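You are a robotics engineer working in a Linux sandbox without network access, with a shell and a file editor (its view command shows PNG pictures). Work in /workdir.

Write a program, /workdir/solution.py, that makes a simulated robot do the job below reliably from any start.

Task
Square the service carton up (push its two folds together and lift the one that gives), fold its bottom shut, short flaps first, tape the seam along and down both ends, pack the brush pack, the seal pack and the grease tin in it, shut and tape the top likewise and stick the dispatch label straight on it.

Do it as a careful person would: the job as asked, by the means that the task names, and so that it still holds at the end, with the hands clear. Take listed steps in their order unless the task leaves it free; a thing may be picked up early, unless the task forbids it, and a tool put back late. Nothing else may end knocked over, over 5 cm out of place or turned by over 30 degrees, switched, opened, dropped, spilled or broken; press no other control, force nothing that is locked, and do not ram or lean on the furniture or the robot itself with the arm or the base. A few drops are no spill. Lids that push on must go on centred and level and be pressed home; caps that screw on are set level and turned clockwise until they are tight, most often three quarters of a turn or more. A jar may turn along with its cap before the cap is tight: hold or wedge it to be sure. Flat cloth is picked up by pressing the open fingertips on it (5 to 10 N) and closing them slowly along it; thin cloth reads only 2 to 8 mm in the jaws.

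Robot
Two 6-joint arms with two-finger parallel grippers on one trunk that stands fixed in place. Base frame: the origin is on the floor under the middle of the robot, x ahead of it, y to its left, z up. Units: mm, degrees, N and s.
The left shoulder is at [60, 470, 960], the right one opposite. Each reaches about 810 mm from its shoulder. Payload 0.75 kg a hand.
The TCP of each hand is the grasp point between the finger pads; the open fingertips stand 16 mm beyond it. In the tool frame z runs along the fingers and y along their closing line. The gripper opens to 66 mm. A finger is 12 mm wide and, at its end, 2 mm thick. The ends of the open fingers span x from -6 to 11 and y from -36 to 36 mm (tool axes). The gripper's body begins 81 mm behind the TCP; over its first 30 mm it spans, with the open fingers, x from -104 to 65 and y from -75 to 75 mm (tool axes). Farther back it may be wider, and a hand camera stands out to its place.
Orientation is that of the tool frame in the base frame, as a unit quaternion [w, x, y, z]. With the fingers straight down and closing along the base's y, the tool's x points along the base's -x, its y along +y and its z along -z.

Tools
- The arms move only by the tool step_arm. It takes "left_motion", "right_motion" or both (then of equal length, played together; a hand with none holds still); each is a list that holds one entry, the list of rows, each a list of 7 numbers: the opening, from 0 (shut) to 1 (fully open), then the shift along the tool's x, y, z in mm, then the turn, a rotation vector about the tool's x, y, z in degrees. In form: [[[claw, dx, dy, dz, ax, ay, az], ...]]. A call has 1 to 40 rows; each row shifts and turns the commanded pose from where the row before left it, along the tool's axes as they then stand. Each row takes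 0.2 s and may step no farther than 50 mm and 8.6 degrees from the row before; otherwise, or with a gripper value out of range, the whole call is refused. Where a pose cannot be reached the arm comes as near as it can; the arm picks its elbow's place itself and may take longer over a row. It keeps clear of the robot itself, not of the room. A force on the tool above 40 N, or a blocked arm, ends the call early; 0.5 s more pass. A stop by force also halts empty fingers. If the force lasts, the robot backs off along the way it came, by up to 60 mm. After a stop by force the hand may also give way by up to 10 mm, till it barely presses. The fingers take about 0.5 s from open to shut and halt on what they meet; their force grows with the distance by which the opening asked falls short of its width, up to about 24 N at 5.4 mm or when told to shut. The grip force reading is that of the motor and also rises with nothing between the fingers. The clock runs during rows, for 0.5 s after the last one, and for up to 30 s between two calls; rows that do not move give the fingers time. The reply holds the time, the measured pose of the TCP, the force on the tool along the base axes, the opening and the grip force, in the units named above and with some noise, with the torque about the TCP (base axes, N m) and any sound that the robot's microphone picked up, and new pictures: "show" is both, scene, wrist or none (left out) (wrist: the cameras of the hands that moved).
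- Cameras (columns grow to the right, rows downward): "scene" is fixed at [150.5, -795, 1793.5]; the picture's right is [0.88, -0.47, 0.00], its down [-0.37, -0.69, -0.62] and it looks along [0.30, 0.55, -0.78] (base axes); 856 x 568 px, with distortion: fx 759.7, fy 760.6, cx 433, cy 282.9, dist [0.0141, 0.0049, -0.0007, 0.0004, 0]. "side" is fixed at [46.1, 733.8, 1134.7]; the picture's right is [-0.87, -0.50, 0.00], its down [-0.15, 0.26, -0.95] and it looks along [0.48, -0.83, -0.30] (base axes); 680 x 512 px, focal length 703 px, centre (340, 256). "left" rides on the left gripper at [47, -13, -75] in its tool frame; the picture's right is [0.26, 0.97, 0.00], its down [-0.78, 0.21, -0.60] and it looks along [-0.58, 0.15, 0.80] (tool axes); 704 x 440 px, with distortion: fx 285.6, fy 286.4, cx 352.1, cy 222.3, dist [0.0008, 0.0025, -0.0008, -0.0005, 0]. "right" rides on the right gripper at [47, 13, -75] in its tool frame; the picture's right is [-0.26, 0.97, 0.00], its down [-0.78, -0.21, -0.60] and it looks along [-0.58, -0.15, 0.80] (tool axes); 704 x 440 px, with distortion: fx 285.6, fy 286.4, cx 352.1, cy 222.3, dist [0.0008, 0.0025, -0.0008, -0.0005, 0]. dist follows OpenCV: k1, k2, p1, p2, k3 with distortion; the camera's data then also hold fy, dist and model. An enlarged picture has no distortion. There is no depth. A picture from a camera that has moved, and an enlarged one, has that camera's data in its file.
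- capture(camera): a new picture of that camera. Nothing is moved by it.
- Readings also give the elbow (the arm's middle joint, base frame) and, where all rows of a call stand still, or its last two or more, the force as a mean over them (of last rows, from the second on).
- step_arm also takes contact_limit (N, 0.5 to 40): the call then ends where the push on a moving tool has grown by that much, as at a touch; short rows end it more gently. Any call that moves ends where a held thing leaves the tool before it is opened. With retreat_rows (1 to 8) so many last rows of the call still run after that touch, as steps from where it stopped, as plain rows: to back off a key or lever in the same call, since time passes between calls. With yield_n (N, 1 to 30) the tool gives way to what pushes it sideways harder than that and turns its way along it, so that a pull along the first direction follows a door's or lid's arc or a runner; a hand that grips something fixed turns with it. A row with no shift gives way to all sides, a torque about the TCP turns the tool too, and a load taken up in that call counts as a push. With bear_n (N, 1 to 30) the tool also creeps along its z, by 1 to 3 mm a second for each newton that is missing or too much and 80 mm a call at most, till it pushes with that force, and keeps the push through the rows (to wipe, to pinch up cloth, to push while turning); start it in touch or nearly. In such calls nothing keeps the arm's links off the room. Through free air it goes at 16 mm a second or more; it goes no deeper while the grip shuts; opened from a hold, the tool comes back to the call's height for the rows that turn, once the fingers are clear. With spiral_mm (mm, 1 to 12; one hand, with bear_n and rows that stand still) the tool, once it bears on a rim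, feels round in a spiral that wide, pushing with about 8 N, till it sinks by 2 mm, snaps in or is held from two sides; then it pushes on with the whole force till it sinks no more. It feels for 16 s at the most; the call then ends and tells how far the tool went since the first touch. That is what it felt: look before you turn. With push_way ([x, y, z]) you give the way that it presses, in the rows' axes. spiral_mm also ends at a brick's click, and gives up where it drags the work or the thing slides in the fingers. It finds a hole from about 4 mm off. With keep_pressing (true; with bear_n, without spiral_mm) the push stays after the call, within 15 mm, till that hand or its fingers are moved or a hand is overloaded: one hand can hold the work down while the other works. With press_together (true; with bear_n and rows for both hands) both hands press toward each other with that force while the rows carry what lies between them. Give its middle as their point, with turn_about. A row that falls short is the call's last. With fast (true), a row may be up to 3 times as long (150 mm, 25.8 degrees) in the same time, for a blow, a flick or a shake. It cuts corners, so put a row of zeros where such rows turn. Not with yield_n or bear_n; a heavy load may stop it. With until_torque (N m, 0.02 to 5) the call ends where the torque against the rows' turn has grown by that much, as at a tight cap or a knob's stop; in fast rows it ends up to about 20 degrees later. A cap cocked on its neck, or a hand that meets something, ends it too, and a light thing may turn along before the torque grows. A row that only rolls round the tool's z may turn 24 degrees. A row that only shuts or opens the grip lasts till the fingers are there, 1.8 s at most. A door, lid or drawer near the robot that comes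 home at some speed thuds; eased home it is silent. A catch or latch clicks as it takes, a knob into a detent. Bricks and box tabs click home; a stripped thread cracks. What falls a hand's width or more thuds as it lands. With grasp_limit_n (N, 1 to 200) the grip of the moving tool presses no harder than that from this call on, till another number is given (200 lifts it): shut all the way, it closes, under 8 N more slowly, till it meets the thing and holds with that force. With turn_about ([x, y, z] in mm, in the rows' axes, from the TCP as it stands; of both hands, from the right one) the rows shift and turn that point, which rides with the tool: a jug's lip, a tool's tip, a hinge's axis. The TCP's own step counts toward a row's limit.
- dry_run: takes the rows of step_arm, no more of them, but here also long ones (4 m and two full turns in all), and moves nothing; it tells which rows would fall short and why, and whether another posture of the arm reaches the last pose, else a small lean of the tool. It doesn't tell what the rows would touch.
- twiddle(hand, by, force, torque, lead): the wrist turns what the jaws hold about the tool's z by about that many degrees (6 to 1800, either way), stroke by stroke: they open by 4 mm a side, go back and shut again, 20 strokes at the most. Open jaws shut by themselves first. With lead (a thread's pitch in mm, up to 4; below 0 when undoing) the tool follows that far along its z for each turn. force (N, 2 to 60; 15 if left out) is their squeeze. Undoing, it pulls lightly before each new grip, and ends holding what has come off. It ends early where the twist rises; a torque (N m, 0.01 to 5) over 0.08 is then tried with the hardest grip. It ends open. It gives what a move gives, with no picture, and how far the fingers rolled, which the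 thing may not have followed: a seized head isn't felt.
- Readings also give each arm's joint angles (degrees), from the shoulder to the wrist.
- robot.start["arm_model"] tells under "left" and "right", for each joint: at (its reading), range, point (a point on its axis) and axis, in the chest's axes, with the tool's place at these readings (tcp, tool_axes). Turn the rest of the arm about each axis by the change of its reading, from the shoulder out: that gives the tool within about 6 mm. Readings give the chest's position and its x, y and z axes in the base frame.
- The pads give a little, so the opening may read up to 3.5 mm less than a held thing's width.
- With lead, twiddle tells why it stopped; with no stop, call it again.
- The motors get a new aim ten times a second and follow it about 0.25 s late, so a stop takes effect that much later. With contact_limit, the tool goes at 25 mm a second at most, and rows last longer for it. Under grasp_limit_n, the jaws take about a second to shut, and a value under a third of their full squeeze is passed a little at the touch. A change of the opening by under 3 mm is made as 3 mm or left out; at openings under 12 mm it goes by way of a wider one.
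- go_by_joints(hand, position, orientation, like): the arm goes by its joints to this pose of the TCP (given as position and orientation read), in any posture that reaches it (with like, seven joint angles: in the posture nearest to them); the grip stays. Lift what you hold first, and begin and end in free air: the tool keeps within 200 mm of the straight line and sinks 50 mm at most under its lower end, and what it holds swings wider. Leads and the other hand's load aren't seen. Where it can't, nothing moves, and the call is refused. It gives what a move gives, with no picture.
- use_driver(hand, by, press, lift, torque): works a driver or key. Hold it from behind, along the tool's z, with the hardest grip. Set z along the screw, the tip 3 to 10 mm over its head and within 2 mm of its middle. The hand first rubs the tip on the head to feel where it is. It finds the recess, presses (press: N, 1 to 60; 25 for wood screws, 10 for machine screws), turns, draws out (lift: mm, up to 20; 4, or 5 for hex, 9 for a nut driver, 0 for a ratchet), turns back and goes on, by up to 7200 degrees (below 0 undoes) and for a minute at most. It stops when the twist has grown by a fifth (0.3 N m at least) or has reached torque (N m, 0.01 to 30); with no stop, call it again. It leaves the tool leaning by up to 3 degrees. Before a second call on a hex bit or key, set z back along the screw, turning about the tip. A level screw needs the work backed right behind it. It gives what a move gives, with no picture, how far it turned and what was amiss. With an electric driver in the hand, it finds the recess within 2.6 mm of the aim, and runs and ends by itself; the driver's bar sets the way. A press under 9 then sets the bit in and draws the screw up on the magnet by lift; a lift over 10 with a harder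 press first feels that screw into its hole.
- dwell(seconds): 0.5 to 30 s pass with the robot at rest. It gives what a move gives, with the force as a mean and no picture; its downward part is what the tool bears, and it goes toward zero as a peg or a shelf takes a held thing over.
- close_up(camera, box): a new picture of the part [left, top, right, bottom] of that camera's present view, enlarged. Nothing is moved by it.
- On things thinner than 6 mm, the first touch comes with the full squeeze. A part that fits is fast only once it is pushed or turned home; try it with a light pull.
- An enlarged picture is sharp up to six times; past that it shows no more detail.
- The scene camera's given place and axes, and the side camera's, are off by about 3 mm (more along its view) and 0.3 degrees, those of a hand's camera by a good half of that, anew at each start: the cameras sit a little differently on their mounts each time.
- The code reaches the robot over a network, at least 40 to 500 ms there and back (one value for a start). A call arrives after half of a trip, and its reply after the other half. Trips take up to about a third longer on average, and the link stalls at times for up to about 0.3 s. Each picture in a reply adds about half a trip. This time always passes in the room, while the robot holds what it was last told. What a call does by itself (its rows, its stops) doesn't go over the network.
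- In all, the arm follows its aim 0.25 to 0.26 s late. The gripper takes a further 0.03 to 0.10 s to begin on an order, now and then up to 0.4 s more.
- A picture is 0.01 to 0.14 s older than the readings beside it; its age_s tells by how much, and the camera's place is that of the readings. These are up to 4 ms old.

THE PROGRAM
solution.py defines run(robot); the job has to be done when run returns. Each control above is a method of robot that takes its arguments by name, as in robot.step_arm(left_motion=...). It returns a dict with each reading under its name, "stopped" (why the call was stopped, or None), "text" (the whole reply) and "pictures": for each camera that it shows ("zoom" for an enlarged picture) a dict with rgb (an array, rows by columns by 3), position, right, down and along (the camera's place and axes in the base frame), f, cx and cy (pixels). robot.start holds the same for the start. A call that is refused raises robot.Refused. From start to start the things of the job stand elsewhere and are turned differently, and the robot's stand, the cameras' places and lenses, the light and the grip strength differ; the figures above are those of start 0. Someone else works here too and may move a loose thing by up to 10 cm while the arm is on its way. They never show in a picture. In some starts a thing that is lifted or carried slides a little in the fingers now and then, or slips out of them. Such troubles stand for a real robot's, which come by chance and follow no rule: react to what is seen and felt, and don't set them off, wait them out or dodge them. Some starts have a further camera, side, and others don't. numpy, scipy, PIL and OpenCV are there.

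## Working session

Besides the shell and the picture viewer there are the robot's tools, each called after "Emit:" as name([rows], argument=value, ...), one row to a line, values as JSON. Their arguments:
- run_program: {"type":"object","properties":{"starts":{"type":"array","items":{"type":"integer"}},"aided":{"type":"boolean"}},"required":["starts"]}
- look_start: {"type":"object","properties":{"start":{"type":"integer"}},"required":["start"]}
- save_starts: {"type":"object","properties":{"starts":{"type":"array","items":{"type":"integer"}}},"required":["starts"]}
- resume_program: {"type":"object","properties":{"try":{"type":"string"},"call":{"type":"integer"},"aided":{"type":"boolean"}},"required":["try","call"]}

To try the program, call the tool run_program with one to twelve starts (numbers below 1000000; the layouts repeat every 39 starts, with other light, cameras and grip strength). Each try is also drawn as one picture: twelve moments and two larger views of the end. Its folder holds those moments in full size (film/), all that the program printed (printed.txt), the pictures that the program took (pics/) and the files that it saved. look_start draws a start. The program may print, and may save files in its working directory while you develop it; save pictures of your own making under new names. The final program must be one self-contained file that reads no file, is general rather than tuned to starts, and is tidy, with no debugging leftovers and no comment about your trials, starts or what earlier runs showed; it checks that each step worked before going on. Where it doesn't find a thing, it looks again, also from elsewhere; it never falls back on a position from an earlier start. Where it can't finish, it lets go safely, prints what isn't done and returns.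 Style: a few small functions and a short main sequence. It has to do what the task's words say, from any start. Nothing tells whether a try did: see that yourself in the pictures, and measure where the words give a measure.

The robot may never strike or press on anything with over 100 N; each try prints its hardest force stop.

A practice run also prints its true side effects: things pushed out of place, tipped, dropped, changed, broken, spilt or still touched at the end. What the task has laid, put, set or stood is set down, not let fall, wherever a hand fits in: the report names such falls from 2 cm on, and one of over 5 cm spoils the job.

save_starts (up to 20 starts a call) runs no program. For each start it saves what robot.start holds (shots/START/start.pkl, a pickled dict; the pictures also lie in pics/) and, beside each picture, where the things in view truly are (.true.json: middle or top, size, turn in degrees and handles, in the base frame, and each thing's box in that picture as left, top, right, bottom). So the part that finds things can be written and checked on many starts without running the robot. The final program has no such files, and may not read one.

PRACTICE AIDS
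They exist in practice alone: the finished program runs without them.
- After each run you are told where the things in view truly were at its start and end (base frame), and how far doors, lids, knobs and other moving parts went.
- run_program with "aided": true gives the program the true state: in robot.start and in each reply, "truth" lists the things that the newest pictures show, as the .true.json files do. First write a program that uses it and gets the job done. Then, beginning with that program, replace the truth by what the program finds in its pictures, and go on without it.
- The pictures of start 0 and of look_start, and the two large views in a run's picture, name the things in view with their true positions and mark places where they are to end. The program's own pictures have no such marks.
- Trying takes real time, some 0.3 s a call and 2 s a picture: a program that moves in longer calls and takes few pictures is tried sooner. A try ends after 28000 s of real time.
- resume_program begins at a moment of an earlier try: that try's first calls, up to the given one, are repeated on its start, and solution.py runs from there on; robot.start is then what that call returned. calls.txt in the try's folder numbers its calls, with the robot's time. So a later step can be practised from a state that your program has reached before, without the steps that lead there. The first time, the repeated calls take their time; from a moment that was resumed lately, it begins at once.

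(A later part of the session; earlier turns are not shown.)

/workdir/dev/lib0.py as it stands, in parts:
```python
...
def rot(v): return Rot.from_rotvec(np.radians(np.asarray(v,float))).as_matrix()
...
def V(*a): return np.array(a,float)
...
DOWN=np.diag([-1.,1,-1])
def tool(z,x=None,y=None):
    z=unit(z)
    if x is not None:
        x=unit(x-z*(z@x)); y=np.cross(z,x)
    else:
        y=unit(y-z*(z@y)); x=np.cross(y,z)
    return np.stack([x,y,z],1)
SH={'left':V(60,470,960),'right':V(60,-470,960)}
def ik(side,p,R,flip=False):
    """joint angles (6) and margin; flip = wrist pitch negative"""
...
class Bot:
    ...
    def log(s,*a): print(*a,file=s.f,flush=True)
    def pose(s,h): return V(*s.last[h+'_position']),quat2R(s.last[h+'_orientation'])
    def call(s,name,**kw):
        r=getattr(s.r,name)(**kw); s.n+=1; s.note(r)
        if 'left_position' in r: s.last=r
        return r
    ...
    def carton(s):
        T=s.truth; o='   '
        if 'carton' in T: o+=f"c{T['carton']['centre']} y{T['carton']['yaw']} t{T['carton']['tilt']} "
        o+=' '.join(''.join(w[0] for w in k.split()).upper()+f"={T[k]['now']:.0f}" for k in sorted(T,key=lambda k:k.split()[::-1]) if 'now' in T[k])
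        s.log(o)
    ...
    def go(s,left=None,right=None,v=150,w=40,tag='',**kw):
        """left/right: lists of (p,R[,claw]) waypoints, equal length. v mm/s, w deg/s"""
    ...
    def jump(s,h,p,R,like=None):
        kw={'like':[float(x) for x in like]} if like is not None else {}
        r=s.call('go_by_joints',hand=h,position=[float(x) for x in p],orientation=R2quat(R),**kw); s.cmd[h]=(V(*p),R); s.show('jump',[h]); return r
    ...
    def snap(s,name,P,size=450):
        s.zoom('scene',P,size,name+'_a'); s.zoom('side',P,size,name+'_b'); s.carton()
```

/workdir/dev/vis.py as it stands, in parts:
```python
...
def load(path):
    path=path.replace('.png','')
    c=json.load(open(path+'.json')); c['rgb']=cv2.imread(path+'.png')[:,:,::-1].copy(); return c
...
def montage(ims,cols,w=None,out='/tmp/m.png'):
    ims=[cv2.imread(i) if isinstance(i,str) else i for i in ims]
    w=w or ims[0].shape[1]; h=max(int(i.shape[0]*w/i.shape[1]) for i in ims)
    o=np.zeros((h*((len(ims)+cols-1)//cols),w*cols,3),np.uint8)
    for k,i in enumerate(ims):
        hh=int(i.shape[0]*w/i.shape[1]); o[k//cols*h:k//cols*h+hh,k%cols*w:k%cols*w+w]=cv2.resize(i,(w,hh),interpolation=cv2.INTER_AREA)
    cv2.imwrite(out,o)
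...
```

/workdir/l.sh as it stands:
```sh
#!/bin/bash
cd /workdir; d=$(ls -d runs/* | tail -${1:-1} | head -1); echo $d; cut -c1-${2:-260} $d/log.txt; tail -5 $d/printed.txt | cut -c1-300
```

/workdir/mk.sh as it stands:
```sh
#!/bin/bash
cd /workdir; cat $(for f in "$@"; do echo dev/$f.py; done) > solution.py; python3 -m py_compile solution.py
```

View /tmp/m.png

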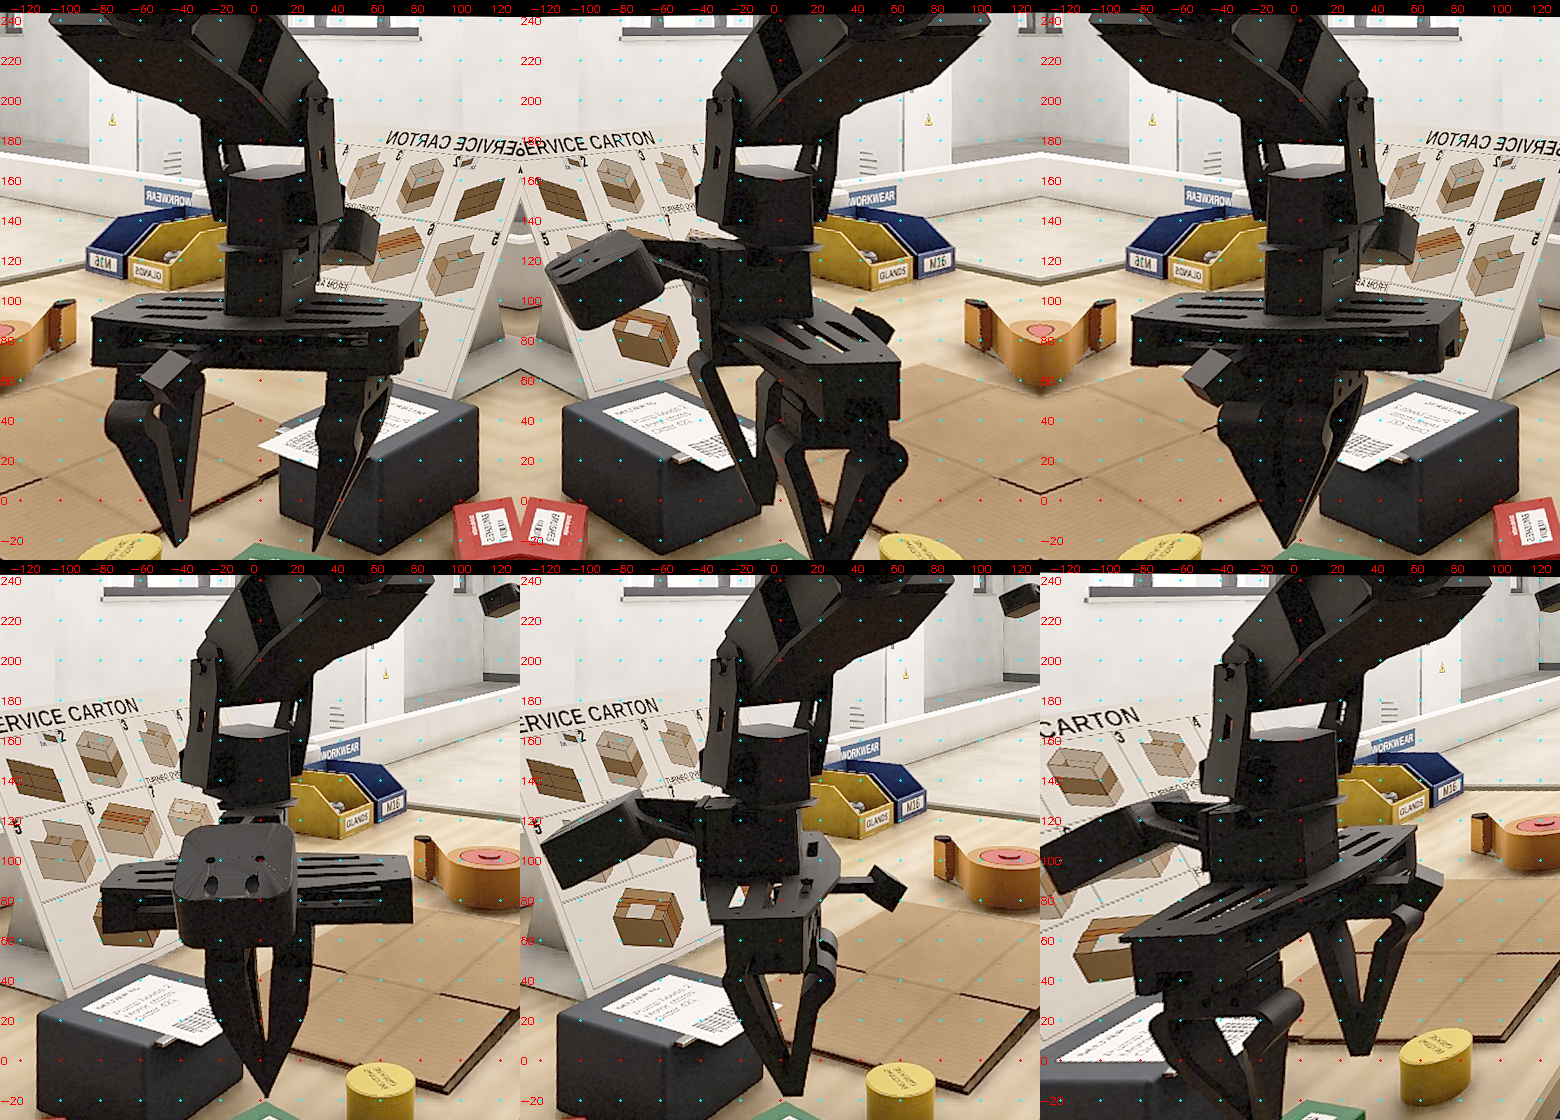

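```bash
cd /workdir
cat > dev/e3.py <<'E'
def tip(p,R): return (p-16*R[:,2],R)
def run(robot):
    b=Bot(robot)
    def RL(t): return tool(rot([-t,0,0])@-Z,x=Y)   # leaning, pointing to -y, D405 on upper side
    def RR(t): return tool(rot([t,0,0])@-Z,x=-Y)
    x=490
    b.go(left=tip(V(x,50,860),RL(22)),right=tip(V(x,-355,860),RR(20)))
    b.go(left=tip(V(x,50,760),RL(22)),right=tip(V(x,-355,760),RR(20)),v=100)
    b.snap('s0',V(490,-150,780),520)
    b.go(left=tip(V(x,50,735),RL(22)),v=25,contact_limit=4)
    b.go(right=tip(V(x,-355,735),RR(20)),v=25,contact_limit=4)
    zl=b.pose('left')[0][2]-15; zr=b.pose('right')[0][2]-15
    b.log(zl,zr)
    b.go(left=tip(V(x,33,zl+1),RL(22)),right=tip(V(x,-332,zr+1),RR(20)),v=25)
    b.snap('s1',V(490,-150,780),520)
    for k,th in enumerate([8,16,30,45,60,75,90,105]):
        a=np.radians(th); yr=-330+ 60*(th/105)**2; yl=yr+220+150*np.cos(a)-4
        d=min(th/4,15)
        b.go(left=tip(V(x,yl,zl+2),RL(22+min(30,max(0,th-40)*.6))),right=tip(V(x,yr+d*np.cos(a),zr+(150-d)*np.sin(a)),RR(20+min(th*.5,35))),v=40,tag=str(th))
        if k%2: b.snap(f's2_{th}',V(490,-150,780),520)
        else: b.carton()
    b.go(right=tip(V(x,-380,930),RR(55)),v=60)
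    b.snap('s3',V(490,-150,780),520)
    b.call('dwell',seconds=10)
    b.snap('s4',V(490,-150,780),520)
E
./mk.sh lib0 e3
```

```text
(no output)
```

Emit:
run_program(starts=[0], aided=true)

```text
start 0: the program ran to its end; ended at 37 s after 31 calls; force stops 0; side effects: none; picture: runs/006_start0/film.png
truly, at the start (base frame, mm): service carton middle [490.0, -75.0, 742.0], turned -90.0 degrees; brush pack middle [547.0, 288.0, 755.0], turned 131.0 degrees; service carton inside top [445.0, -75.0, 818.0], turned -90.0 degrees; seal pack middle [437.0, 189.0, 753.0], turned -103.0 degrees; grease tin middle [390.0, 94.0, 757.0], turned -34.0 degrees; dispatch label middle [540.0, 150.0, 815.0], turned -90.0 degrees; label feeder middle [566.0, 150.0, 777.0], turned -90.0 degrees; service carton left bottom flap middle [405.0, -40.0, 748.0], turned to 0.0 degrees (shut 90.0, open 0.0); service carton front bottom flap middle [401.0, -75.0, 742.0], turned to 0.0 degrees (shut 90.0, open 0.0); service carton left wall middle [490.0, -40.0, 748.0], turned to 2.0 degrees (shut 90.0, open 0.0); service carton back bottom flap middle [401.0, -225.0, 751.0], turned to 0.0 degrees (shut 90.0, open 0.0); service carton right bottom flap middle [405.0, -260.0, 744.0], turned to -0.0 degrees (shut 90.0, open 0.0); service carton left top flap middle [575.0, -40.0, 748.0], turned to 0.0 degrees (shut 90.0, open 0.0); service carton back wall middle [490.0, -225.0, 751.0], turned to 178.0 degrees (shut 90.0, open 0.0); service carton front top flap middle [579.0, -75.0, 742.0], turned to 0.0 degrees (shut 90.0, open 0.0); service carton right wall middle [490.0, -260.0, 744.0], turned to 2.0 degrees (shut 90.0, open 0.0)
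truly, at the end (base frame, mm): service carton middle [490.0, -75.0, 742.0], turned -90.0 degrees; brush pack middle [547.0, 288.0, 755.0], turned 131.0 degrees; service carton inside top [445.0, -75.0, 818.0], turned -90.0 degrees; seal pack middle [437.0, 189.0, 753.0], turned -103.0 degrees; grease tin middle [390.0, 94.0, 757.0], turned -34.0 degrees; dispatch label middle [540.0, 150.0, 815.0], turned -90.0 degrees; service carton left wall middle [490.0, -40.0, 748.0], turned to 2.0 degrees (shut 90.0, open 0.0); service carton front top flap middle [579.0, -75.0, 742.0], turned to 0.0 degrees (shut 90.0, open 0.0); service carton left top flap middle [575.0, -40.0, 748.0], turned to 0.0 degrees (shut 90.0, open 0.0); service carton front bottom flap middle [401.0, -75.0, 742.0], turned to 0.0 degrees (shut 90.0, open 0.0); service carton left bottom flap middle [405.0, -40.0, 748.0], turned to 0.0 degrees (shut 90.0, open 0.0); service carton back wall middle [490.0, -225.0, 751.0], turned to 178.0 degrees (shut 90.0, open 0.0); service carton back top flap middle [579.0, -225.0, 751.0], turned to 0.0 degrees (shut 90.0, open 0.0); service carton back bottom flap middle [401.0, -225.0, 751.0], turned to 0.0 degrees (shut 90.0, open 0.0); red tape gun middle [483.0, -459.0, 769.0], turned 11.0 degrees; service carton right wall middle [490.0, -260.0, 744.0], turned to 2.0 degrees (shut 90.0, open 0.0)
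truly, parts that move: service carton left bottom flap turns from 90 (shut) to 0 (open) degrees: 0 at the start, 0 to 0 on the way, 0 at the end; service carton front bottom flap turns from 90 (shut) to 0 (open) degrees: 0 at the start, 0 to 0 on the way, 0 at the end; service carton left wall turns from 90 (shut) to 0 (open) degrees: 2 at the start, 2 to 2 on the way, 2 at the end; service carton back bottom flap turns from 90 (shut) to 0 (open) degrees: 0 at the start, 0 to 0 on the way, 0 at the end; service carton right bottom flap turns from 90 (shut) to 0 (open) degrees: -0 at the start, -0 to -0 on the way, -0 at the end; service carton left top flap turns from 90 (shut) to 0 (open) degrees: 0 at the start, 0 to 0 on the way, 0 at the end; service carton back wall turns from 90 (shut) to 0 (open) degrees: 178 at the start, 178 to 178 on the way, 178 at the end; service carton front top flap turns from 90 (shut) to 0 (open) degrees: 0 at the start, 0 to 0 on the way, 0 at the end
```

```bash
cd /workdir; ./l.sh; cat > m.sh <<'E'
#!/bin/bash
# m.sh cols width names...  (montage from last run)
cd /workdir; d=${RUN:-$(ls -d runs/* | tail -1)}; c=$1; w=$2; shift 2; cd $d
python3 -c "
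import sys; sys.path.insert(0,'/workdir/dev')
from vis import *
fs=[f for a in sys.argv[1:] for f in sorted(glob.glob(a+'.png'))]
ims=[]
for f in fs:
    i=cv2.imread(f); i=cv2.resize(i,($w,int(i.shape[0]*$w/i.shape[1])),interpolation=cv2.INTER_AREA); i=(255*(i/255.)**.75).astype(np.uint8); cv2.putText(i,f[:-4],(4,14),0,.5,(0,255,0)); ims.append(i)
montage(ims,$c,$w)" "$@"
E
chmod +x m.sh; ./m.sh 4 400 's1*' 's2_16*' 's2_45*' 's2_75*' 's2_105*' 's4*'
```

```text
runs/006_start0
#1  t3 L p[488.5  56.6 877.1] e[-1.5  0.6  2.3] r0.4 F[-10.6   8.8  -0.6] w66.0 R p[ 484.7 -357.   876.4] e[-5.3  3.5  1.4] r0.5 F[-9.7 -0.8 -0.8] w66.0
#2  t5 L p[492.8  52.9 786.6] e[ 2.8 -3.1 11.8] r0.9 F[0.7 0.1 5.5] w65.8 R p[ 491.3 -356.7  781.5] e[1.3 3.8 6.5] r0.9 F[2.8 0.2 2.6] w66.0
   c[490.0, -75.0, 742.0] y-90.0 t0 LBF=0 RBF=-0 FTF=0 LTF=0 RTF=-0 BW=178 LW=2 RW=2
#5  t7 L p[494.   51.1 785.4] e[0. 0. 0.] r0.0 F[ 1.8 -2.2  2.7] w65.8 STOP stopped in row 3 (left hand): the force on the tool changed by as much as was asked; the commanded pose now lies on the row's line, as far along as the tool got
    >> stopped in row 3 (left hand): the force on the tool changed by as much as was asked; the commanded pose now lies on the row's line, as far along as the tool got
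#6  t8 R p[ 490.9 -354.8  769.8] e[0. 0. 0.] r0.0 F[ 0.2  1.4 -0.9] w66.0 STOP stopped in row 5 (right hand): the force on the tool changed by as much as was asked; the commanded pose now lies on the row's line, as far along as the tool got
    >> stopped in row 5 (right hand): the force on the tool changed by as much as was asked; the commanded pose now lies on the row's line, as far along as the tool got
770.6 754.8
#7  t10 L p[491.4  39.8 794. ] e[1.4 0.8 7.6] r0.7 F[-12.6  10.5   2. ] w66.0 R p[ 487.  -341.9  769.4] e[-3.  -4.4 -1.4] r1.2 F[-4.8 -1.  -0.8] w66.0
   c[490.0, -75.0, 742.0] y-90.0 t0 LBF=0 RBF=-0 BTF=0 LTF=0 RTF=-0 BW=178 LW=2 RW=2
#10 8 t12 L p[491.5  39.6 794. ] e[ 1.5 -1.3  6.6] r0.7 F[-6.5  4.1  0.8] w66.0 R p[ 486.8 -335.7  782.3] e[-3.2 -1.5 -7.7] r1.7 F[ 2.8  0.1 -5.4] w66.0
   c[490.0, -75.0, 742.0] y-90.0 t0 LBF=0 RBF=-0 BTF=0 LTF=0 RTF=-0 BW=178 LW=2 RW=2
#11 16 t13 L p[491.4  37.8 794.9] e[1.4 0.2 7.5] r0.7 F[-11.2   9.    1.9] w66.0 R p[ 489.3 -334.2  802.9] e[-0.7 -1.9 -6.3] r1.4 F[ 7.5  1.4 -5.1] w66.0
   c[490.0, -75.0, 742.0] y-90.0 t0 LBF=0 RBF=-0 FTF=0 LTF=0 RTF=-0 BW=178 LW=2 RW=2
#14 30 t15 L p[491.9  28.2 794.9] e[1.9 1.4 7.5] r0.7 F[-11.5   9.    2.2] w66.0 R p[ 487.8 -329.6  831.2] e[-2.2 -1.8 -8. ] r1.6 F[ 4.5  0.7 -3.9] w66.0
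   c[490.0, -75.0, 742.0] y-90.0 t0 FBF=0 LBF=0 FTF=0 LTF=0 RTF=-0 BW=178 LW=2 RW=2
#15 45 t16 L p[491.4  11.3 793.4] e[1.4 1.5 6.3] r0.3 F[-10.5   9.    2.7] w66.0 R p[ 489.4 -323.6  857.7] e[-0.6 -1.8 -7. ] r1.5 F[ 6.4  1.2 -4. ] w66.0
   c[490.0, -75.0, 742.0] y-90.0 t0 FBF=0 LBF=0 FTF=0 LTF=0 RTF=-0 BW=178 LW=2 RW=2
#18 60 t18 L p[492.3 -13.6 797.7] e[ 2.3 -3.1 11.8] r1.1 F[ 2.8 -2.4  2.6] w66.0 R p[ 488.7 -316.5  877.3] e[-1.3 -1.3 -4.7] r1.4 F[ 1.4  0.4 -2.2] w66.0
   c[490.0, -75.0, 742.0] y-90.0 t0 FBF=0 LBF=0 FTF=0 LTF=0 RTF=-0 BW=178 LW=2 RW=2
#19 75 t19 L p[490.8 -36.5 795.9] e[ 0.8 -2.8 11.6] r0.9 F[ 0.5 -0.5  2.4] w66.0 R p[ 489.8 -310.   890. ] e[-0.2 -1.4 -4.4] r1.5 F[ 1.6  0.5 -3.1] w66.0
   c[490.0, -75.0, 742.0] y-90.0 t0 FBF=0 LBF=0 RBF=-0 FTF=0 LTF=0 RTF=-0 BW=178 LW=2 RW=2
#22 90 t21 L p[489.6 -56.7 789.6] e[-0.4  0.6  7.1] r0.6 F[-10.2   9.6   4.9] w66.0 R p[ 489.  -301.   892.8] e[-1.  -2.  -6.2] r1.9 F[ 6.  -0.4 -3.7] w66.0
   c[490.0, -75.0, 742.0] y-90.0 t0 FBF=0 LBF=0 RBF=-0 BTF=0 FTF=0 LTF=0 RTF=-0 BW=178 LW=2 RW=2
#23 105 t22 L p[492.7 -79.  790. ] e[2.7 1.2 7.5] r0.8 F[-13.3  10.9   4.2] w66.0 R p[ 490.6 -291.   893. ] e[ 0.6 -4.  -1.4] r1.2 F[ 3.4 -1.  -2. ] w66.0
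   c[490.0, -75.0, 742.0] y-90.0 t0 BBF=0 FBF=0 LBF=0 BTF=0 FTF=0 LTF=0 RTF=-0 BW=178 LW=2 RW=2
#26  t26 R p[ 487.4 -393.4  931.5] e[-2.6 -0.3 -7.7] r2.0 F[-1.4  1.4 -5. ] w66.0
   c[490.0, -75.0, 742.0] y-90.0 t0 BBF=0 FBF=0 LBF=0 BTF=0 FTF=0 LTF=0 BW=178 LW=2 RW=2
   c[490.0, -75.0, 742.0] y-90.0 t0 BBF=0 FBF=0 LBF=0 BTF=0 FTF=0 LTF=0 BW=178 LW=2 RW=2
```

View /tmp/m.png

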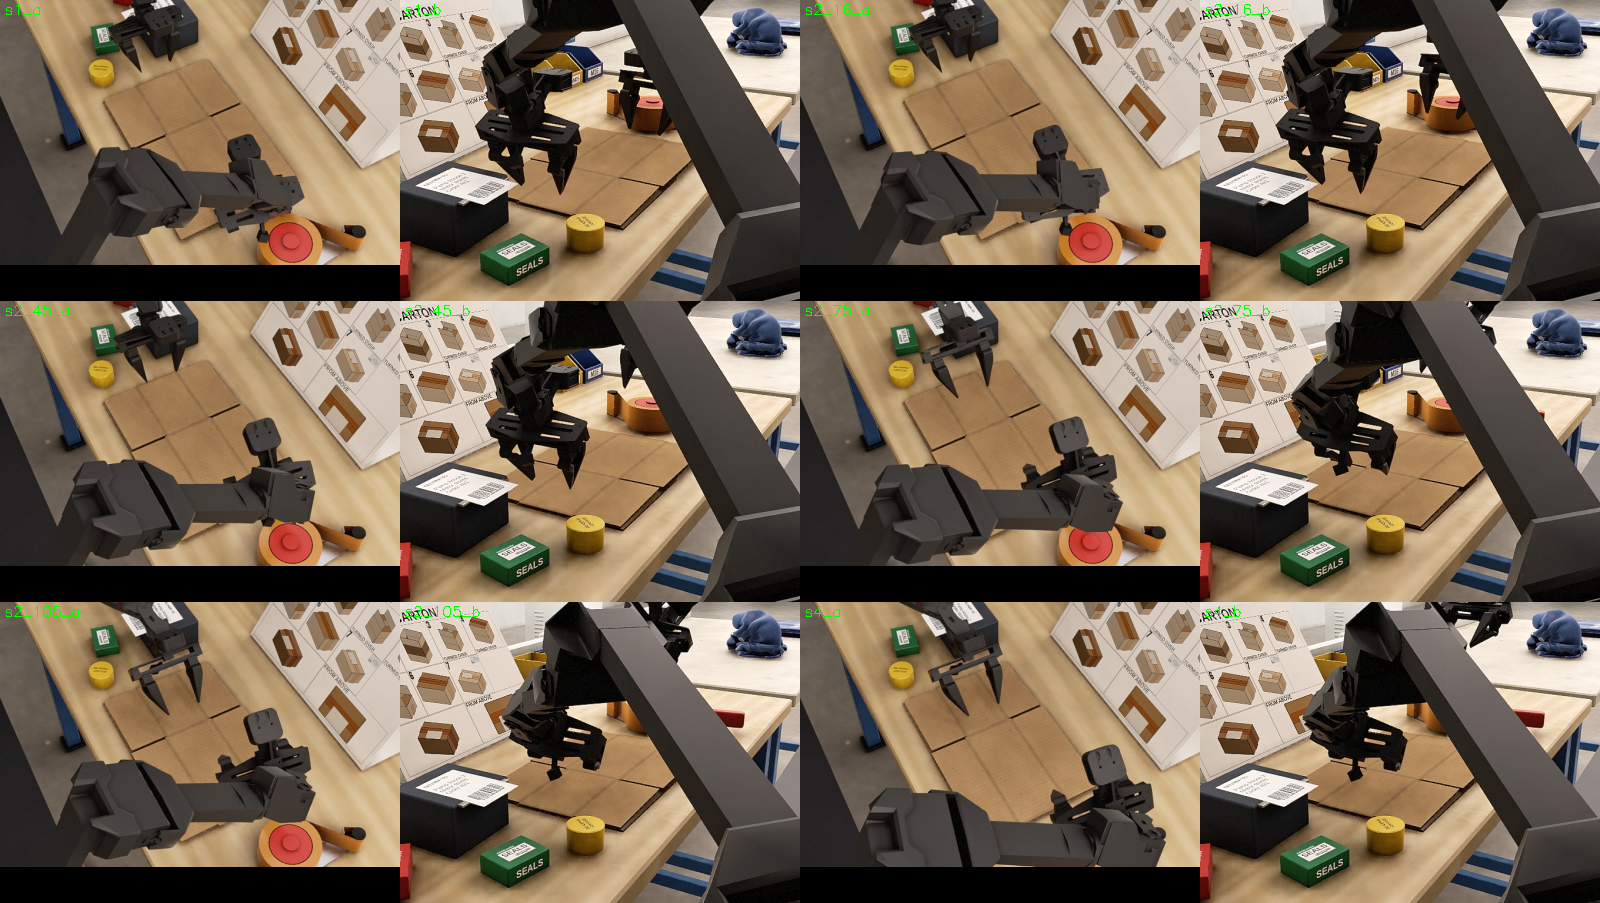

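```bash
cd /workdir
cat > dev/e4.py <<'E'
def run(robot):
    b=Bot(robot); rng=np.random.default_rng(1); D=[]
    for k in range(70):
        tg={}
        for h,s in(('left',1),('right',-1)):
            while 1:
                if k%5==0:
                    p=V(rng.uniform(280,480),s*rng.uniform(130,450),rng.uniform(900,1050)); R=rot([-s*rng.uniform(0,35),-rng.uniform(0,25),rng.uniform(-30,30)])@DOWN
                else:
                    p=b.cmd[h][0]+rng.normal(size=3)*[3,8,20,6][k%5-1]; R=rot(rng.normal(size=3)*[.5,1,4,2][k%5-1])@b.cmd[h][1]
                q,d=ik(h,p,R)
                if d<590 and q[4]>15 and p[2]>880 and p[1]*s>110 and p[0]<500: break
            tg[h]=(p,R)
        b.go(**tg,v=150 if k%5==0 else 50)
        for h in SH: D.append((h,ik(h,*b.cmd[h])[0],np.delete(b.last[h+'_joint angles'],2),ik(h,*b.pose(h))[0],b.last[h+'_wrist_force']))
    pickle.dump(D,open('id.pkl','wb'))
E
./mk.sh lib0 e4
```

```text
(no output)
```

Emit:
run_program(starts=[0,5])

```text
start 0: the program ran to its end; ended at 91 s after 70 calls; force stops 0; side effects: none; picture: runs/007_start0/film.png
truly, at the start (base frame, mm): service carton middle [490.0, -75.0, 742.0], turned -90.0 degrees; brush pack middle [547.0, 288.0, 755.0], turned 131.0 degrees; service carton inside top [445.0, -75.0, 818.0], turned -90.0 degrees; seal pack middle [437.0, 189.0, 753.0], turned -103.0 degrees; grease tin middle [390.0, 94.0, 757.0], turned -34.0 degrees; dispatch label middle [540.0, 150.0, 815.0], turned -90.0 degrees; label feeder middle [566.0, 150.0, 777.0], turned -90.0 degrees; service carton left bottom flap middle [405.0, -40.0, 748.0], turned to 0.0 degrees (shut 90.0, open 0.0); service carton front bottom flap middle [401.0, -75.0, 742.0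], turned to 0.0 degrees (shut 90.0, open 0.0); service carton left wall middle [490.0, -40.0, 748.0], turned to 2.0 degrees (shut 90.0, open 0.0); service carton back bottom flap middle [401.0, -225.0, 751.0], turned to 0.0 degrees (shut 90.0, open 0.0); service carton right bottom flap middle [405.0, -260.0, 744.0], turned to -0.0 degrees (shut 90.0, open 0.0); service carton left top flap middle [575.0, -40.0, 748.0], turned to 0.0 degrees (shut 90.0, open 0.0); service carton back wall middle [490.0, -225.0, 751.0], turned to 178.0 degrees (shut 90.0, open 0.0); service carton front top flap middle [579.0, -75.0, 742.0], turned to 0.0 degrees (shut 90.0, open 0.0); service carton right wall middle [490.0, -260.0, 744.0], turned to 2.0 degrees (shut 90.0, open 0.0)
truly, at the end (base frame, mm): service carton middle [490.0, -75.0, 742.0], turned -90.0 degrees; brush pack middle [547.0, 288.0, 755.0], turned 131.0 degrees; service carton inside top [445.0, -75.0, 818.0], turned -90.0 degrees; seal pack middle [437.0, 189.0, 753.0], turned -103.0 degrees; grease tin middle [390.0, 94.0, 757.0], turned -34.0 degrees; dispatch label middle [540.0, 150.0, 815.0], turned -90.0 degrees; red tape gun middle [484.0, -456.0, 769.0], turned 10.0 degrees; service carton right wall middle [490.0, -260.0, 744.0], turned to 2.0 degrees (shut 90.0, open 0.0); service carton right bottom flap middle [405.0, -260.0, 744.0], turned to -0.0 degrees (shut 90.0, open 0.0); service carton back wall middle [490.0, -225.0, 751.0], turned to 178.0 degrees (shut 90.0, open 0.0); service carton right top flap middle [575.0, -260.0, 744.0], turned to -0.0 degrees (shut 90.0, open 0.0); service carton back bottom flap middle [401.0, -225.0, 751.0], turned to 0.0 degrees (shut 90.0, open 0.0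); service carton back top flap middle [579.0, -225.0, 751.0], turned to 0.0 degrees (shut 90.0, open 0.0); label feeder middle [566.0, 150.0, 777.0], turned -90.0 degrees; service carton left bottom flap middle [405.0, -40.0, 748.0], turned to 0.0 degrees (shut 90.0, open 0.0); service carton left wall middle [490.0, -40.0, 748.0], turned to 2.0 degrees (shut 90.0, open 0.0)
truly, parts that move: service carton left bottom flap turns from 90 (shut) to 0 (open) degrees: 0 at the start, 0 to 0 on the way, 0 at the end; service carton front bottom flap turns from 90 (shut) to 0 (open) degrees: 0 at the start, 0 to 0 on the way, 0 at the end; service carton left wall turns from 90 (shut) to 0 (open) degrees: 2 at the start, 2 to 2 on the way, 2 at the end; service carton back bottom flap turns from 90 (shut) to 0 (open) degrees: 0 at the start, 0 to 0 on the way, 0 at the end; service carton right bottom flap turns from 90 (shut) to 0 (open) degrees: -0 at the start, -0 to -0 on the way, -0 at the end; service carton left top flap turns from 90 (shut) to 0 (open) degrees: 0 at the start, 0 to 0 on the way, 0 at the end; service carton back wall turns from 90 (shut) to 0 (open) degrees: 178 at the start, 178 to 178 on the way, 178 at the end; service carton front top flap turns from 90 (shut) to 0 (open) degrees: 0 at the start, 0 to 0 on the way, 0 at the end

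start 5: the program ran to its end; ended at 97 s after 70 calls; force stops 0; side effects: none; picture: runs/007_start5/film.png
truly, at the start (base frame, mm): service carton middle [455.0, -137.0, 742.0], turned -63.0 degrees; brush pack middle [425.0, 149.0, 755.0], turned -113.0 degrees; service carton inside top [415.0, -157.0, 818.0], turned -63.0 degrees; seal pack middle [520.0, 226.0, 753.0], turned 100.0 degrees; grease tin middle [500.0, 329.0, 757.0], turned 67.0 degrees; dispatch label middle [521.0, 95.0, 815.0], turned -81.0 degrees; service carton left bottom flap middle [363.0, -144.0, 748.0], turned to 0.0 degrees (shut 90.0, open 0.0); service carton front bottom flap middle [375.0, -177.0, 742.0], turned to 0.0 degrees (shut 90.0, open 0.0); service carton left wall middle [439.0, -106.0, 748.0], turned to 2.0 degrees (shut 90.0, open 0.0); service carton left top flap middle [515.0, -68.0, 748.0], turned to 0.0 degrees (shut 90.0, open 0.0); service carton front top flap middle [534.0, -97.0, 742.0], turned to 0.0 degrees (shut 90.0, open 0.0); label feeder middle [546.0, 99.0, 777.0], turned -81.0 degrees; service carton back bottom flap middle [443.0, -311.0, 751.0], turned to 0.0 degrees (shut 90.0, open 0.0); service carton back wall middle [522.0, -271.0, 751.0], turned to 178.0 degrees (shut 90.0, open 0.0); service carton right bottom flap middle [462.0, -341.0, 744.0], turned to -0.0 degrees (shut 90.0, open 0.0); service carton right wall middle [538.0, -303.0, 744.0], turned to 2.0 degrees (shut 90.0, open 0.0)
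truly, at the end (base frame, mm): service carton middle [455.0, -137.0, 742.0], turned -63.0 degrees; brush pack middle [425.0, 149.0, 755.0], turned -113.0 degrees; service carton inside top [415.0, -157.0, 818.0], turned -63.0 degrees; seal pack middle [520.0, 226.0, 753.0], turned 100.0 degrees; grease tin middle [500.0, 329.0, 757.0], turned 67.0 degrees; dispatch label middle [521.0, 95.0, 815.0], turned -81.0 degrees; service carton right bottom flap middle [462.0, -341.0, 744.0], turned to -0.0 degrees (shut 90.0, open 0.0); service carton back bottom flap middle [443.0, -311.0, 751.0], turned to 0.0 degrees (shut 90.0, open 0.0); service carton right wall middle [538.0, -303.0, 744.0], turned to 2.0 degrees (shut 90.0, open 0.0); service carton back wall middle [522.0, -271.0, 751.0], turned to 178.0 degrees (shut 90.0, open 0.0); red tape gun middle [551.0, -495.0, 769.0], turned 33.0 degrees; service carton right top flap middle [614.0, -264.0, 744.0], turned to -0.0 degrees (shut 90.0, open 0.0); service carton back top flap middle [602.0, -231.0, 751.0], turned to 0.0 degrees (shut 90.0, open 0.0); service carton front bottom flap middle [375.0, -177.0, 742.0], turned to 0.0 degrees (shut 90.0, open 0.0); label feeder middle [546.0, 99.0, 777.0], turned -81.0 degrees; service carton left bottom flap middle [363.0, -144.0, 748.0], turned to 0.0 degrees (shut 90.0, open 0.0)
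truly, parts that move: service carton left bottom flap turns from 90 (shut) to 0 (open) degrees: 0 at the start, 0 to 0 on the way, 0 at the end; service carton front bottom flap turns from 90 (shut) to 0 (open) degrees: 0 at the start, 0 to 0 on the way, 0 at the end; service carton left wall turns from 90 (shut) to 0 (open) degrees: 2 at the start, 2 to 2 on the way, 2 at the end; service carton left top flap turns from 90 (shut) to 0 (open) degrees: 0 at the start, 0 to 0 on the way, 0 at the end; service carton front top flap turns from 90 (shut) to 0 (open) degrees: 0 at the start, 0 to 0 on the way, 0 at the end; service carton back bottom flap turns from 90 (shut) to 0 (open) degrees: 0 at the start, 0 to 0 on the way, 0 at the end; service carton back wall turns from 90 (shut) to 0 (open) degrees: 178 at the start, 178 to 178 on the way, 178 at the end; service carton right bottom flap turns from 90 (shut) to 0 (open) degrees: -0 at the start, -0 to -0 on the way, -0 at the end
```

```bash
cd /workdir; cat > dev/id.py <<'E'
import pickle,numpy as np,glob,cv2
np.set_printoptions(precision=2,suppress=True,linewidth=200)
im=np.full((4*220,6*260,3),255,np.uint8); row=0
for f in sorted(glob.glob('/workdir/runs/*/id.pkl')):
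    D=pickle.load(open(f,'rb'))
    for h in('left','right'):
        c=np.array([d[1] for d in D if d[0]==h]); m=np.array([d[3] for d in D if d[0]==h]); j=np.array([d[2] for d in D if d[0]==h])
        e=c-m; dm=np.diff(m,axis=0); e=e[1:]
        print(h,'ik-joint',(m-j).mean(0),(m-j).std(0))
        for k in range(6):
            pos=dm[:,k]>.4; neg=dm[:,k]<-.4
            print(f'  j{k} +{np.median(e[pos,k]):.2f}({e[pos,k].std():.2f}) {np.median(e[neg,k]):.2f}({e[neg,k].std():.2f})',end='')
            ox,oy=k*260+130,row*220+110
            cv2.line(im,(ox-120,oy),(ox+120,oy),(200,200,200)); cv2.line(im,(ox,oy-100),(ox,oy+100),(200,200,200))
            for a,b in zip(dm[:,k],e[:,k]): cv2.circle(im,(int(ox+30*np.arcsinh(a*1.)),int(oy-60*b)),2,(0,0,255),-1)
        print(); row+=1
cv2.imwrite('/tmp/m.png',im)
E
python3 dev/id.py
```

```text
left ik-joint [-0.02 -0.13  0.11  0.   -0.02  0.04] [0.05 0.05 0.06 0.08 0.07 0.11]
  j0 +0.51(0.19) 0.02(0.21)  j1 +0.77(0.09) -1.02(0.36)  j2 +0.32(0.24) -0.78(0.18)  j3 +-0.45(0.35) -0.80(0.37)  j4 +0.25(0.26) -0.49(0.21)  j5 +0.76(0.37) 0.06(0.36)
right ik-joint [-0.01 -0.11  0.09 -0.01  0.    0.05] [0.05 0.05 0.05 0.08 0.07 0.11]
  j0 +0.44(0.22) 0.06(0.17)  j1 +0.62(0.23) -1.12(0.53)  j2 +0.45(0.41) -0.64(0.20)  j3 +-0.68(0.30) -0.96(0.40)  j4 +0.05(0.29) -0.41(0.23)  j5 +0.75(0.39) 0.28(0.27)
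left ik-joint [-0.01 -0.13  0.1  -0.01 -0.02  0.05] [0.05 0.04 0.06 0.09 0.06 0.1 ]
  j0 +0.49(0.21) 0.03(0.19)  j1 +0.73(0.15) -1.12(0.28)  j2 +0.38(0.20) -0.65(0.15)  j3 +-0.49(0.38) -0.88(0.49)  j4 +0.14(0.23) -0.52(0.26)  j5 +0.73(0.48) 0.32(0.41)
right ik-joint [-0.02 -0.11  0.09 -0.   -0.01  0.03] [0.05 0.04 0.06 0.08 0.07 0.09]
  j0 +0.50(0.21) 0.04(0.18)  j1 +0.68(0.16) -1.08(0.45)  j2 +0.40(0.39) -0.54(0.22)  j3 +-0.62(0.37) -1.04(0.38)  j4 +0.28(0.32) -0.43(0.25)  j5 +0.78(0.29) 0.22(0.39)
```

View /tmp/m.png

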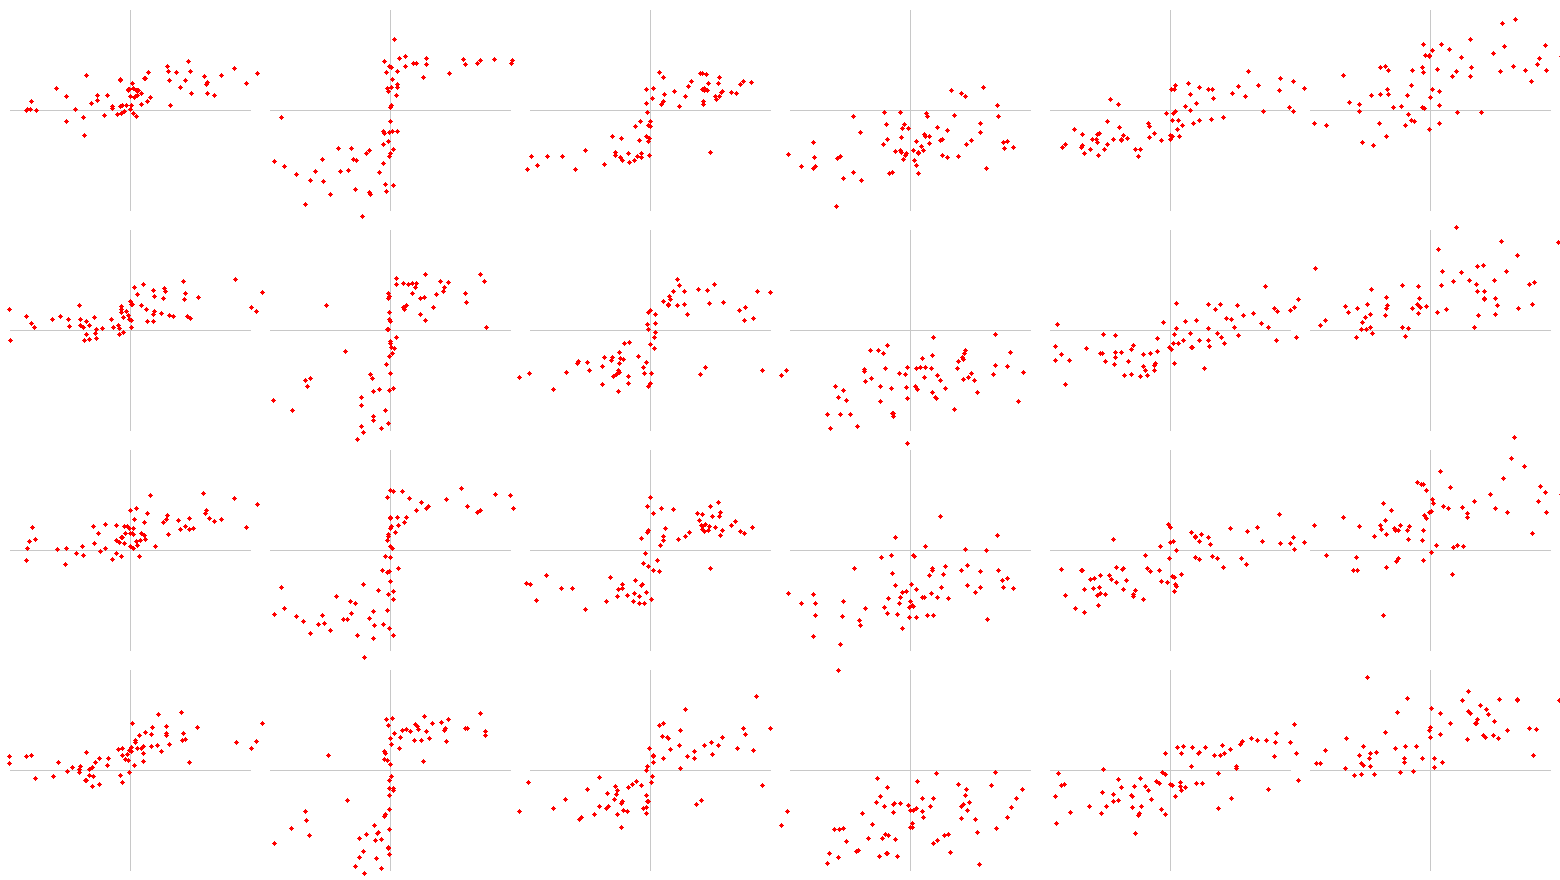

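```bash
cd /workdir; rm runs/007*/id.pkl; python3 - <<'E'
s=open('dev/e4.py').read()
s=s.replace("D=[]\n","D=[]\n    for h in SH: b.jump(h,b.pose(h)[0]+V(0,0,20),DOWN)\n").replace("b.last[h+'_wrist_force']))","np.r_[b.last[h+'_wrist_force'],b.last[h+'_moment']],b.pose(h)))").replace("range(70)","range(100)")
open('dev/e4.py','w').write(s)
E
./mk.sh lib0 e4
```

```text
(no output)
```

Emit:
run_program(starts=[7])

```text
start 7: the program ran to its end; ended at 130 s after 102 calls; force stops 0; side effects: none; picture: runs/008_start7/film.png
truly, at the start (base frame, mm): service carton middle [460.0, -196.0, 742.0], turned -98.0 degrees; brush pack middle [350.0, 64.0, 755.0], turned -108.0 degrees; service carton inside top [416.0, -190.0, 818.0], turned -98.0 degrees; seal pack middle [416.0, 264.0, 753.0], turned 115.0 degrees; grease tin middle [592.0, 222.0, 757.0], turned 180.0 degrees; dispatch label middle [452.0, 76.0, 815.0], turned -81.0 degrees; label feeder middle [478.0, 80.0, 777.0], turned -81.0 degrees; service carton left bottom flap middle [381.0, -150.0, 748.0], turned to 0.0 degrees (shut 90.0, open 0.0); service carton front bottom flap middle [372.0, -184.0, 742.0], turned to 0.0 degrees (shut 90.0, open 0.0); service carton left wall middle [465.0, -162.0, 748.0], turned to 2.0 degrees (shut 90.0, open 0.0); service carton back bottom flap middle [351.0, -333.0, 751.0], turned to 0.0 degrees (shut 90.0, open 0.0); service carton left top flap middle [549.0, -173.0, 748.0], turned to 0.0 degrees (shut 90.0, open 0.0); service carton back wall middle [439.0, -345.0, 751.0], turned to 178.0 degrees (shut 90.0, open 0.0); service carton right bottom flap middle [350.0, -368.0, 744.0], turned to -0.0 degrees (shut 90.0, open 0.0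); service carton front top flap middle [548.0, -209.0, 742.0], turned to 0.0 degrees (shut 90.0, open 0.0); service carton right wall middle [434.0, -380.0, 744.0], turned to 2.0 degrees (shut 90.0, open 0.0)
truly, at the end (base frame, mm): service carton middle [460.0, -196.0, 742.0], turned -98.0 degrees; brush pack middle [350.0, 64.0, 755.0], turned -108.0 degrees; service carton inside top [416.0, -190.0, 818.0], turned -98.0 degrees; seal pack middle [416.0, 264.0, 753.0], turned 115.0 degrees; grease tin middle [592.0, 222.0, 757.0], turned 180.0 degrees; dispatch label middle [452.0, 76.0, 815.0], turned -81.0 degrees; service carton left wall middle [465.0, -162.0, 748.0], turned to 2.0 degrees (shut 90.0, open 0.0); service carton back wall middle [439.0, -345.0, 751.0], turned to 178.0 degrees (shut 90.0, open 0.0); service carton front bottom flap middle [372.0, -184.0, 742.0], turned to 0.0 degrees (shut 90.0, open 0.0); service carton front top flap middle [548.0, -209.0, 742.0], turned to 0.0 degrees (shut 90.0, open 0.0); service carton left bottom flap middle [381.0, -150.0, 748.0], turned to 0.0 degrees (shut 90.0, open 0.0); service carton left top flap middle [549.0, -173.0, 748.0], turned to 0.0 degrees (shut 90.0, open 0.0); service carton back bottom flap middle [351.0, -333.0, 751.0], turned to 0.0 degrees (shut 90.0, open 0.0); service carton back top flap middle [527.0, -357.0, 751.0], turned to 0.0 degrees (shut 90.0, open 0.0); service carton right wall middle [434.0, -380.0, 744.0], turned to 2.0 degrees (shut 90.0, open 0.0); service carton right bottom flap middle [350.0, -368.0, 744.0], turned to -0.0 degrees (shut 90.0, open 0.0)
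truly, parts that move: service carton left bottom flap turns from 90 (shut) to 0 (open) degrees: 0 at the start, 0 to 0 on the way, 0 at the end; service carton front bottom flap turns from 90 (shut) to 0 (open) degrees: 0 at the start, 0 to 0 on the way, 0 at the end; service carton left wall turns from 90 (shut) to 0 (open) degrees: 2 at the start, 2 to 2 on the way, 2 at the end; service carton back bottom flap turns from 90 (shut) to 0 (open) degrees: 0 at the start, 0 to 0 on the way, 0 at the end; service carton left top flap turns from 90 (shut) to 0 (open) degrees: 0 at the start, 0 to 0 on the way, 0 at the end; service carton back wall turns from 90 (shut) to 0 (open) degrees: 178 at the start, 178 to 178 on the way, 178 at the end; service carton right bottom flap turns from 90 (shut) to 0 (open) degrees: -0 at the start, -0 to -0 on the way, -0 at the end; service carton front top flap turns from 90 (shut) to 0 (open) degrees: 0 at the start, 0 to 0 on the way, 0 at the end
```

```bash
cd /workdir; python3 dev/id.py; head -3 runs/008*/log.txt; cat >> dev/lib0.py <<'E'
def chain(side,q):
    """joint axes, points, TCP pose"""
    s=1 if side=='right' else -1; p=SH[side].copy(); R=np.eye(3); A=[];P=[]
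    for a,t,l in zip([Z*s,Y,Y,X*s,Y,X*s],q-V(0,0,90,0,0,0),[0*X,V(60,0,300),V(300,0,0),0*X,V(200,0,0),0*X]):
        A.append(R@a); P.append(p); R=R@rot(a*t); p=p+R@l
    return np.array(A),np.array(P),p,np.stack([-R[:,2],R[:,1],R[:,0]],1)
def jac(side,q):
    A,P,p,R=chain(side,q); return np.hstack([np.cross(A,p-P)/1000,A])
E
cd dev; python3 -c "
from lib0 import *
import glob
np.set_printoptions(precision=2)
D=pickle.load(open(glob.glob('../runs/008*/id.pkl')[0],'rb'))
for h in SH:
    d=[x for x in D if x[0]==h]
    print(np.abs(chain(h,d[5][3])[2]-d[5][5][0]).max())
    tau=np.array([jac(h,x[3])@x[4] for x in d]); e=np.array([x[1]-x[3] for x in d])
    for k in range(6):
        a=np.polyfit(e[:,k],tau[:,k],1); print(h,k,'Nm/deg,off',a,'res deg',round((tau[:,k]-np.polyval(a,e[:,k])).std()/abs(a[0]),2),'e sd',round(e[:,k].std(),2))
"
```

```text
left ik-joint [-0.01 -0.12  0.09 -0.02 -0.01  0.05] [0.05 0.04 0.05 0.08 0.07 0.1 ]
  j0 +0.18(0.22) -0.26(0.20)  j1 +-0.01(0.20) -1.78(0.47)  j2 +0.11(0.24) -0.71(0.19)  j3 +0.34(0.29) -0.12(0.40)  j4 +0.23(0.28) -0.40(0.24)  j5 +0.13(0.41) -0.33(0.34)
right ik-joint [-0.   -0.12  0.09 -0.01 -0.01  0.05] [0.04 0.05 0.06 0.08 0.06 0.09]
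  j0 +0.23(0.19) -0.27(0.25)  j1 +-0.06(0.22) -1.83(0.51)  j2 +0.25(0.38) -0.79(0.27)  j3 +0.41(0.30) -0.14(0.25)  j4 +0.13(0.26) -0.48(0.30)  j5 +0.13(0.36) -0.45(0.43)
#1 jump t1 L p[ 339.9   96.3 1059.8] e[-1.3  0.5 -6.2] r0.6 F[-7.7  8.4 -5.1] w66.1
#2 jump t2 R p[ 326.2 -136.9 1077.1] e[-0.5 -0.9 -5.7] r0.6 F[-6.2 -9.5 -5.2] w66.1
#3  t5 L p[384.  433.3 919.6] e[ 1.6 -0.8 -2. ] r0.7 F[ 0.6 -0.2  2.4] w66.1 R p[ 444.1 -258.9  965.3] e[ -1.4   2.  -17.1] r2.6 F[8.1 5.5 0.5] w66.1
0.040065357196226614
left 0 Nm/deg,off [-0.4  -0.04] res deg 1.08 e sd 0.29
left 1 Nm/deg,off [-0.24 -0.08] res deg 2.58 e sd 0.83
left 2 Nm/deg,off [-3.62 -1.1 ] res deg 0.24 e sd 0.45
left 3 Nm/deg,off [ 0.1  -0.03] res deg 2.22 e sd 0.38
left 4 Nm/deg,off [ 0.73 -0.13] res deg 1.32 e sd 0.4
left 5 Nm/deg,off [ 0.01 -0.  ] res deg 3.86 e sd 0.45
0.04102746977787319
right 0 Nm/deg,off [-0.09 -0.02] res deg 4.21 e sd 0.32
right 1 Nm/deg,off [-0.18  0.09] res deg 3.87 e sd 0.87
right 2 Nm/deg,off [-3.33 -0.7 ] res deg 0.31 e sd 0.55
right 3 Nm/deg,off [ 0.04 -0.  ] res deg 5.6 e sd 0.4
right 4 Nm/deg,off [0.71 0.18] res deg 1.56 e sd 0.39
right 5 Nm/deg,off [ 0.01 -0.  ] res deg 2.99 e sd 0.49
```

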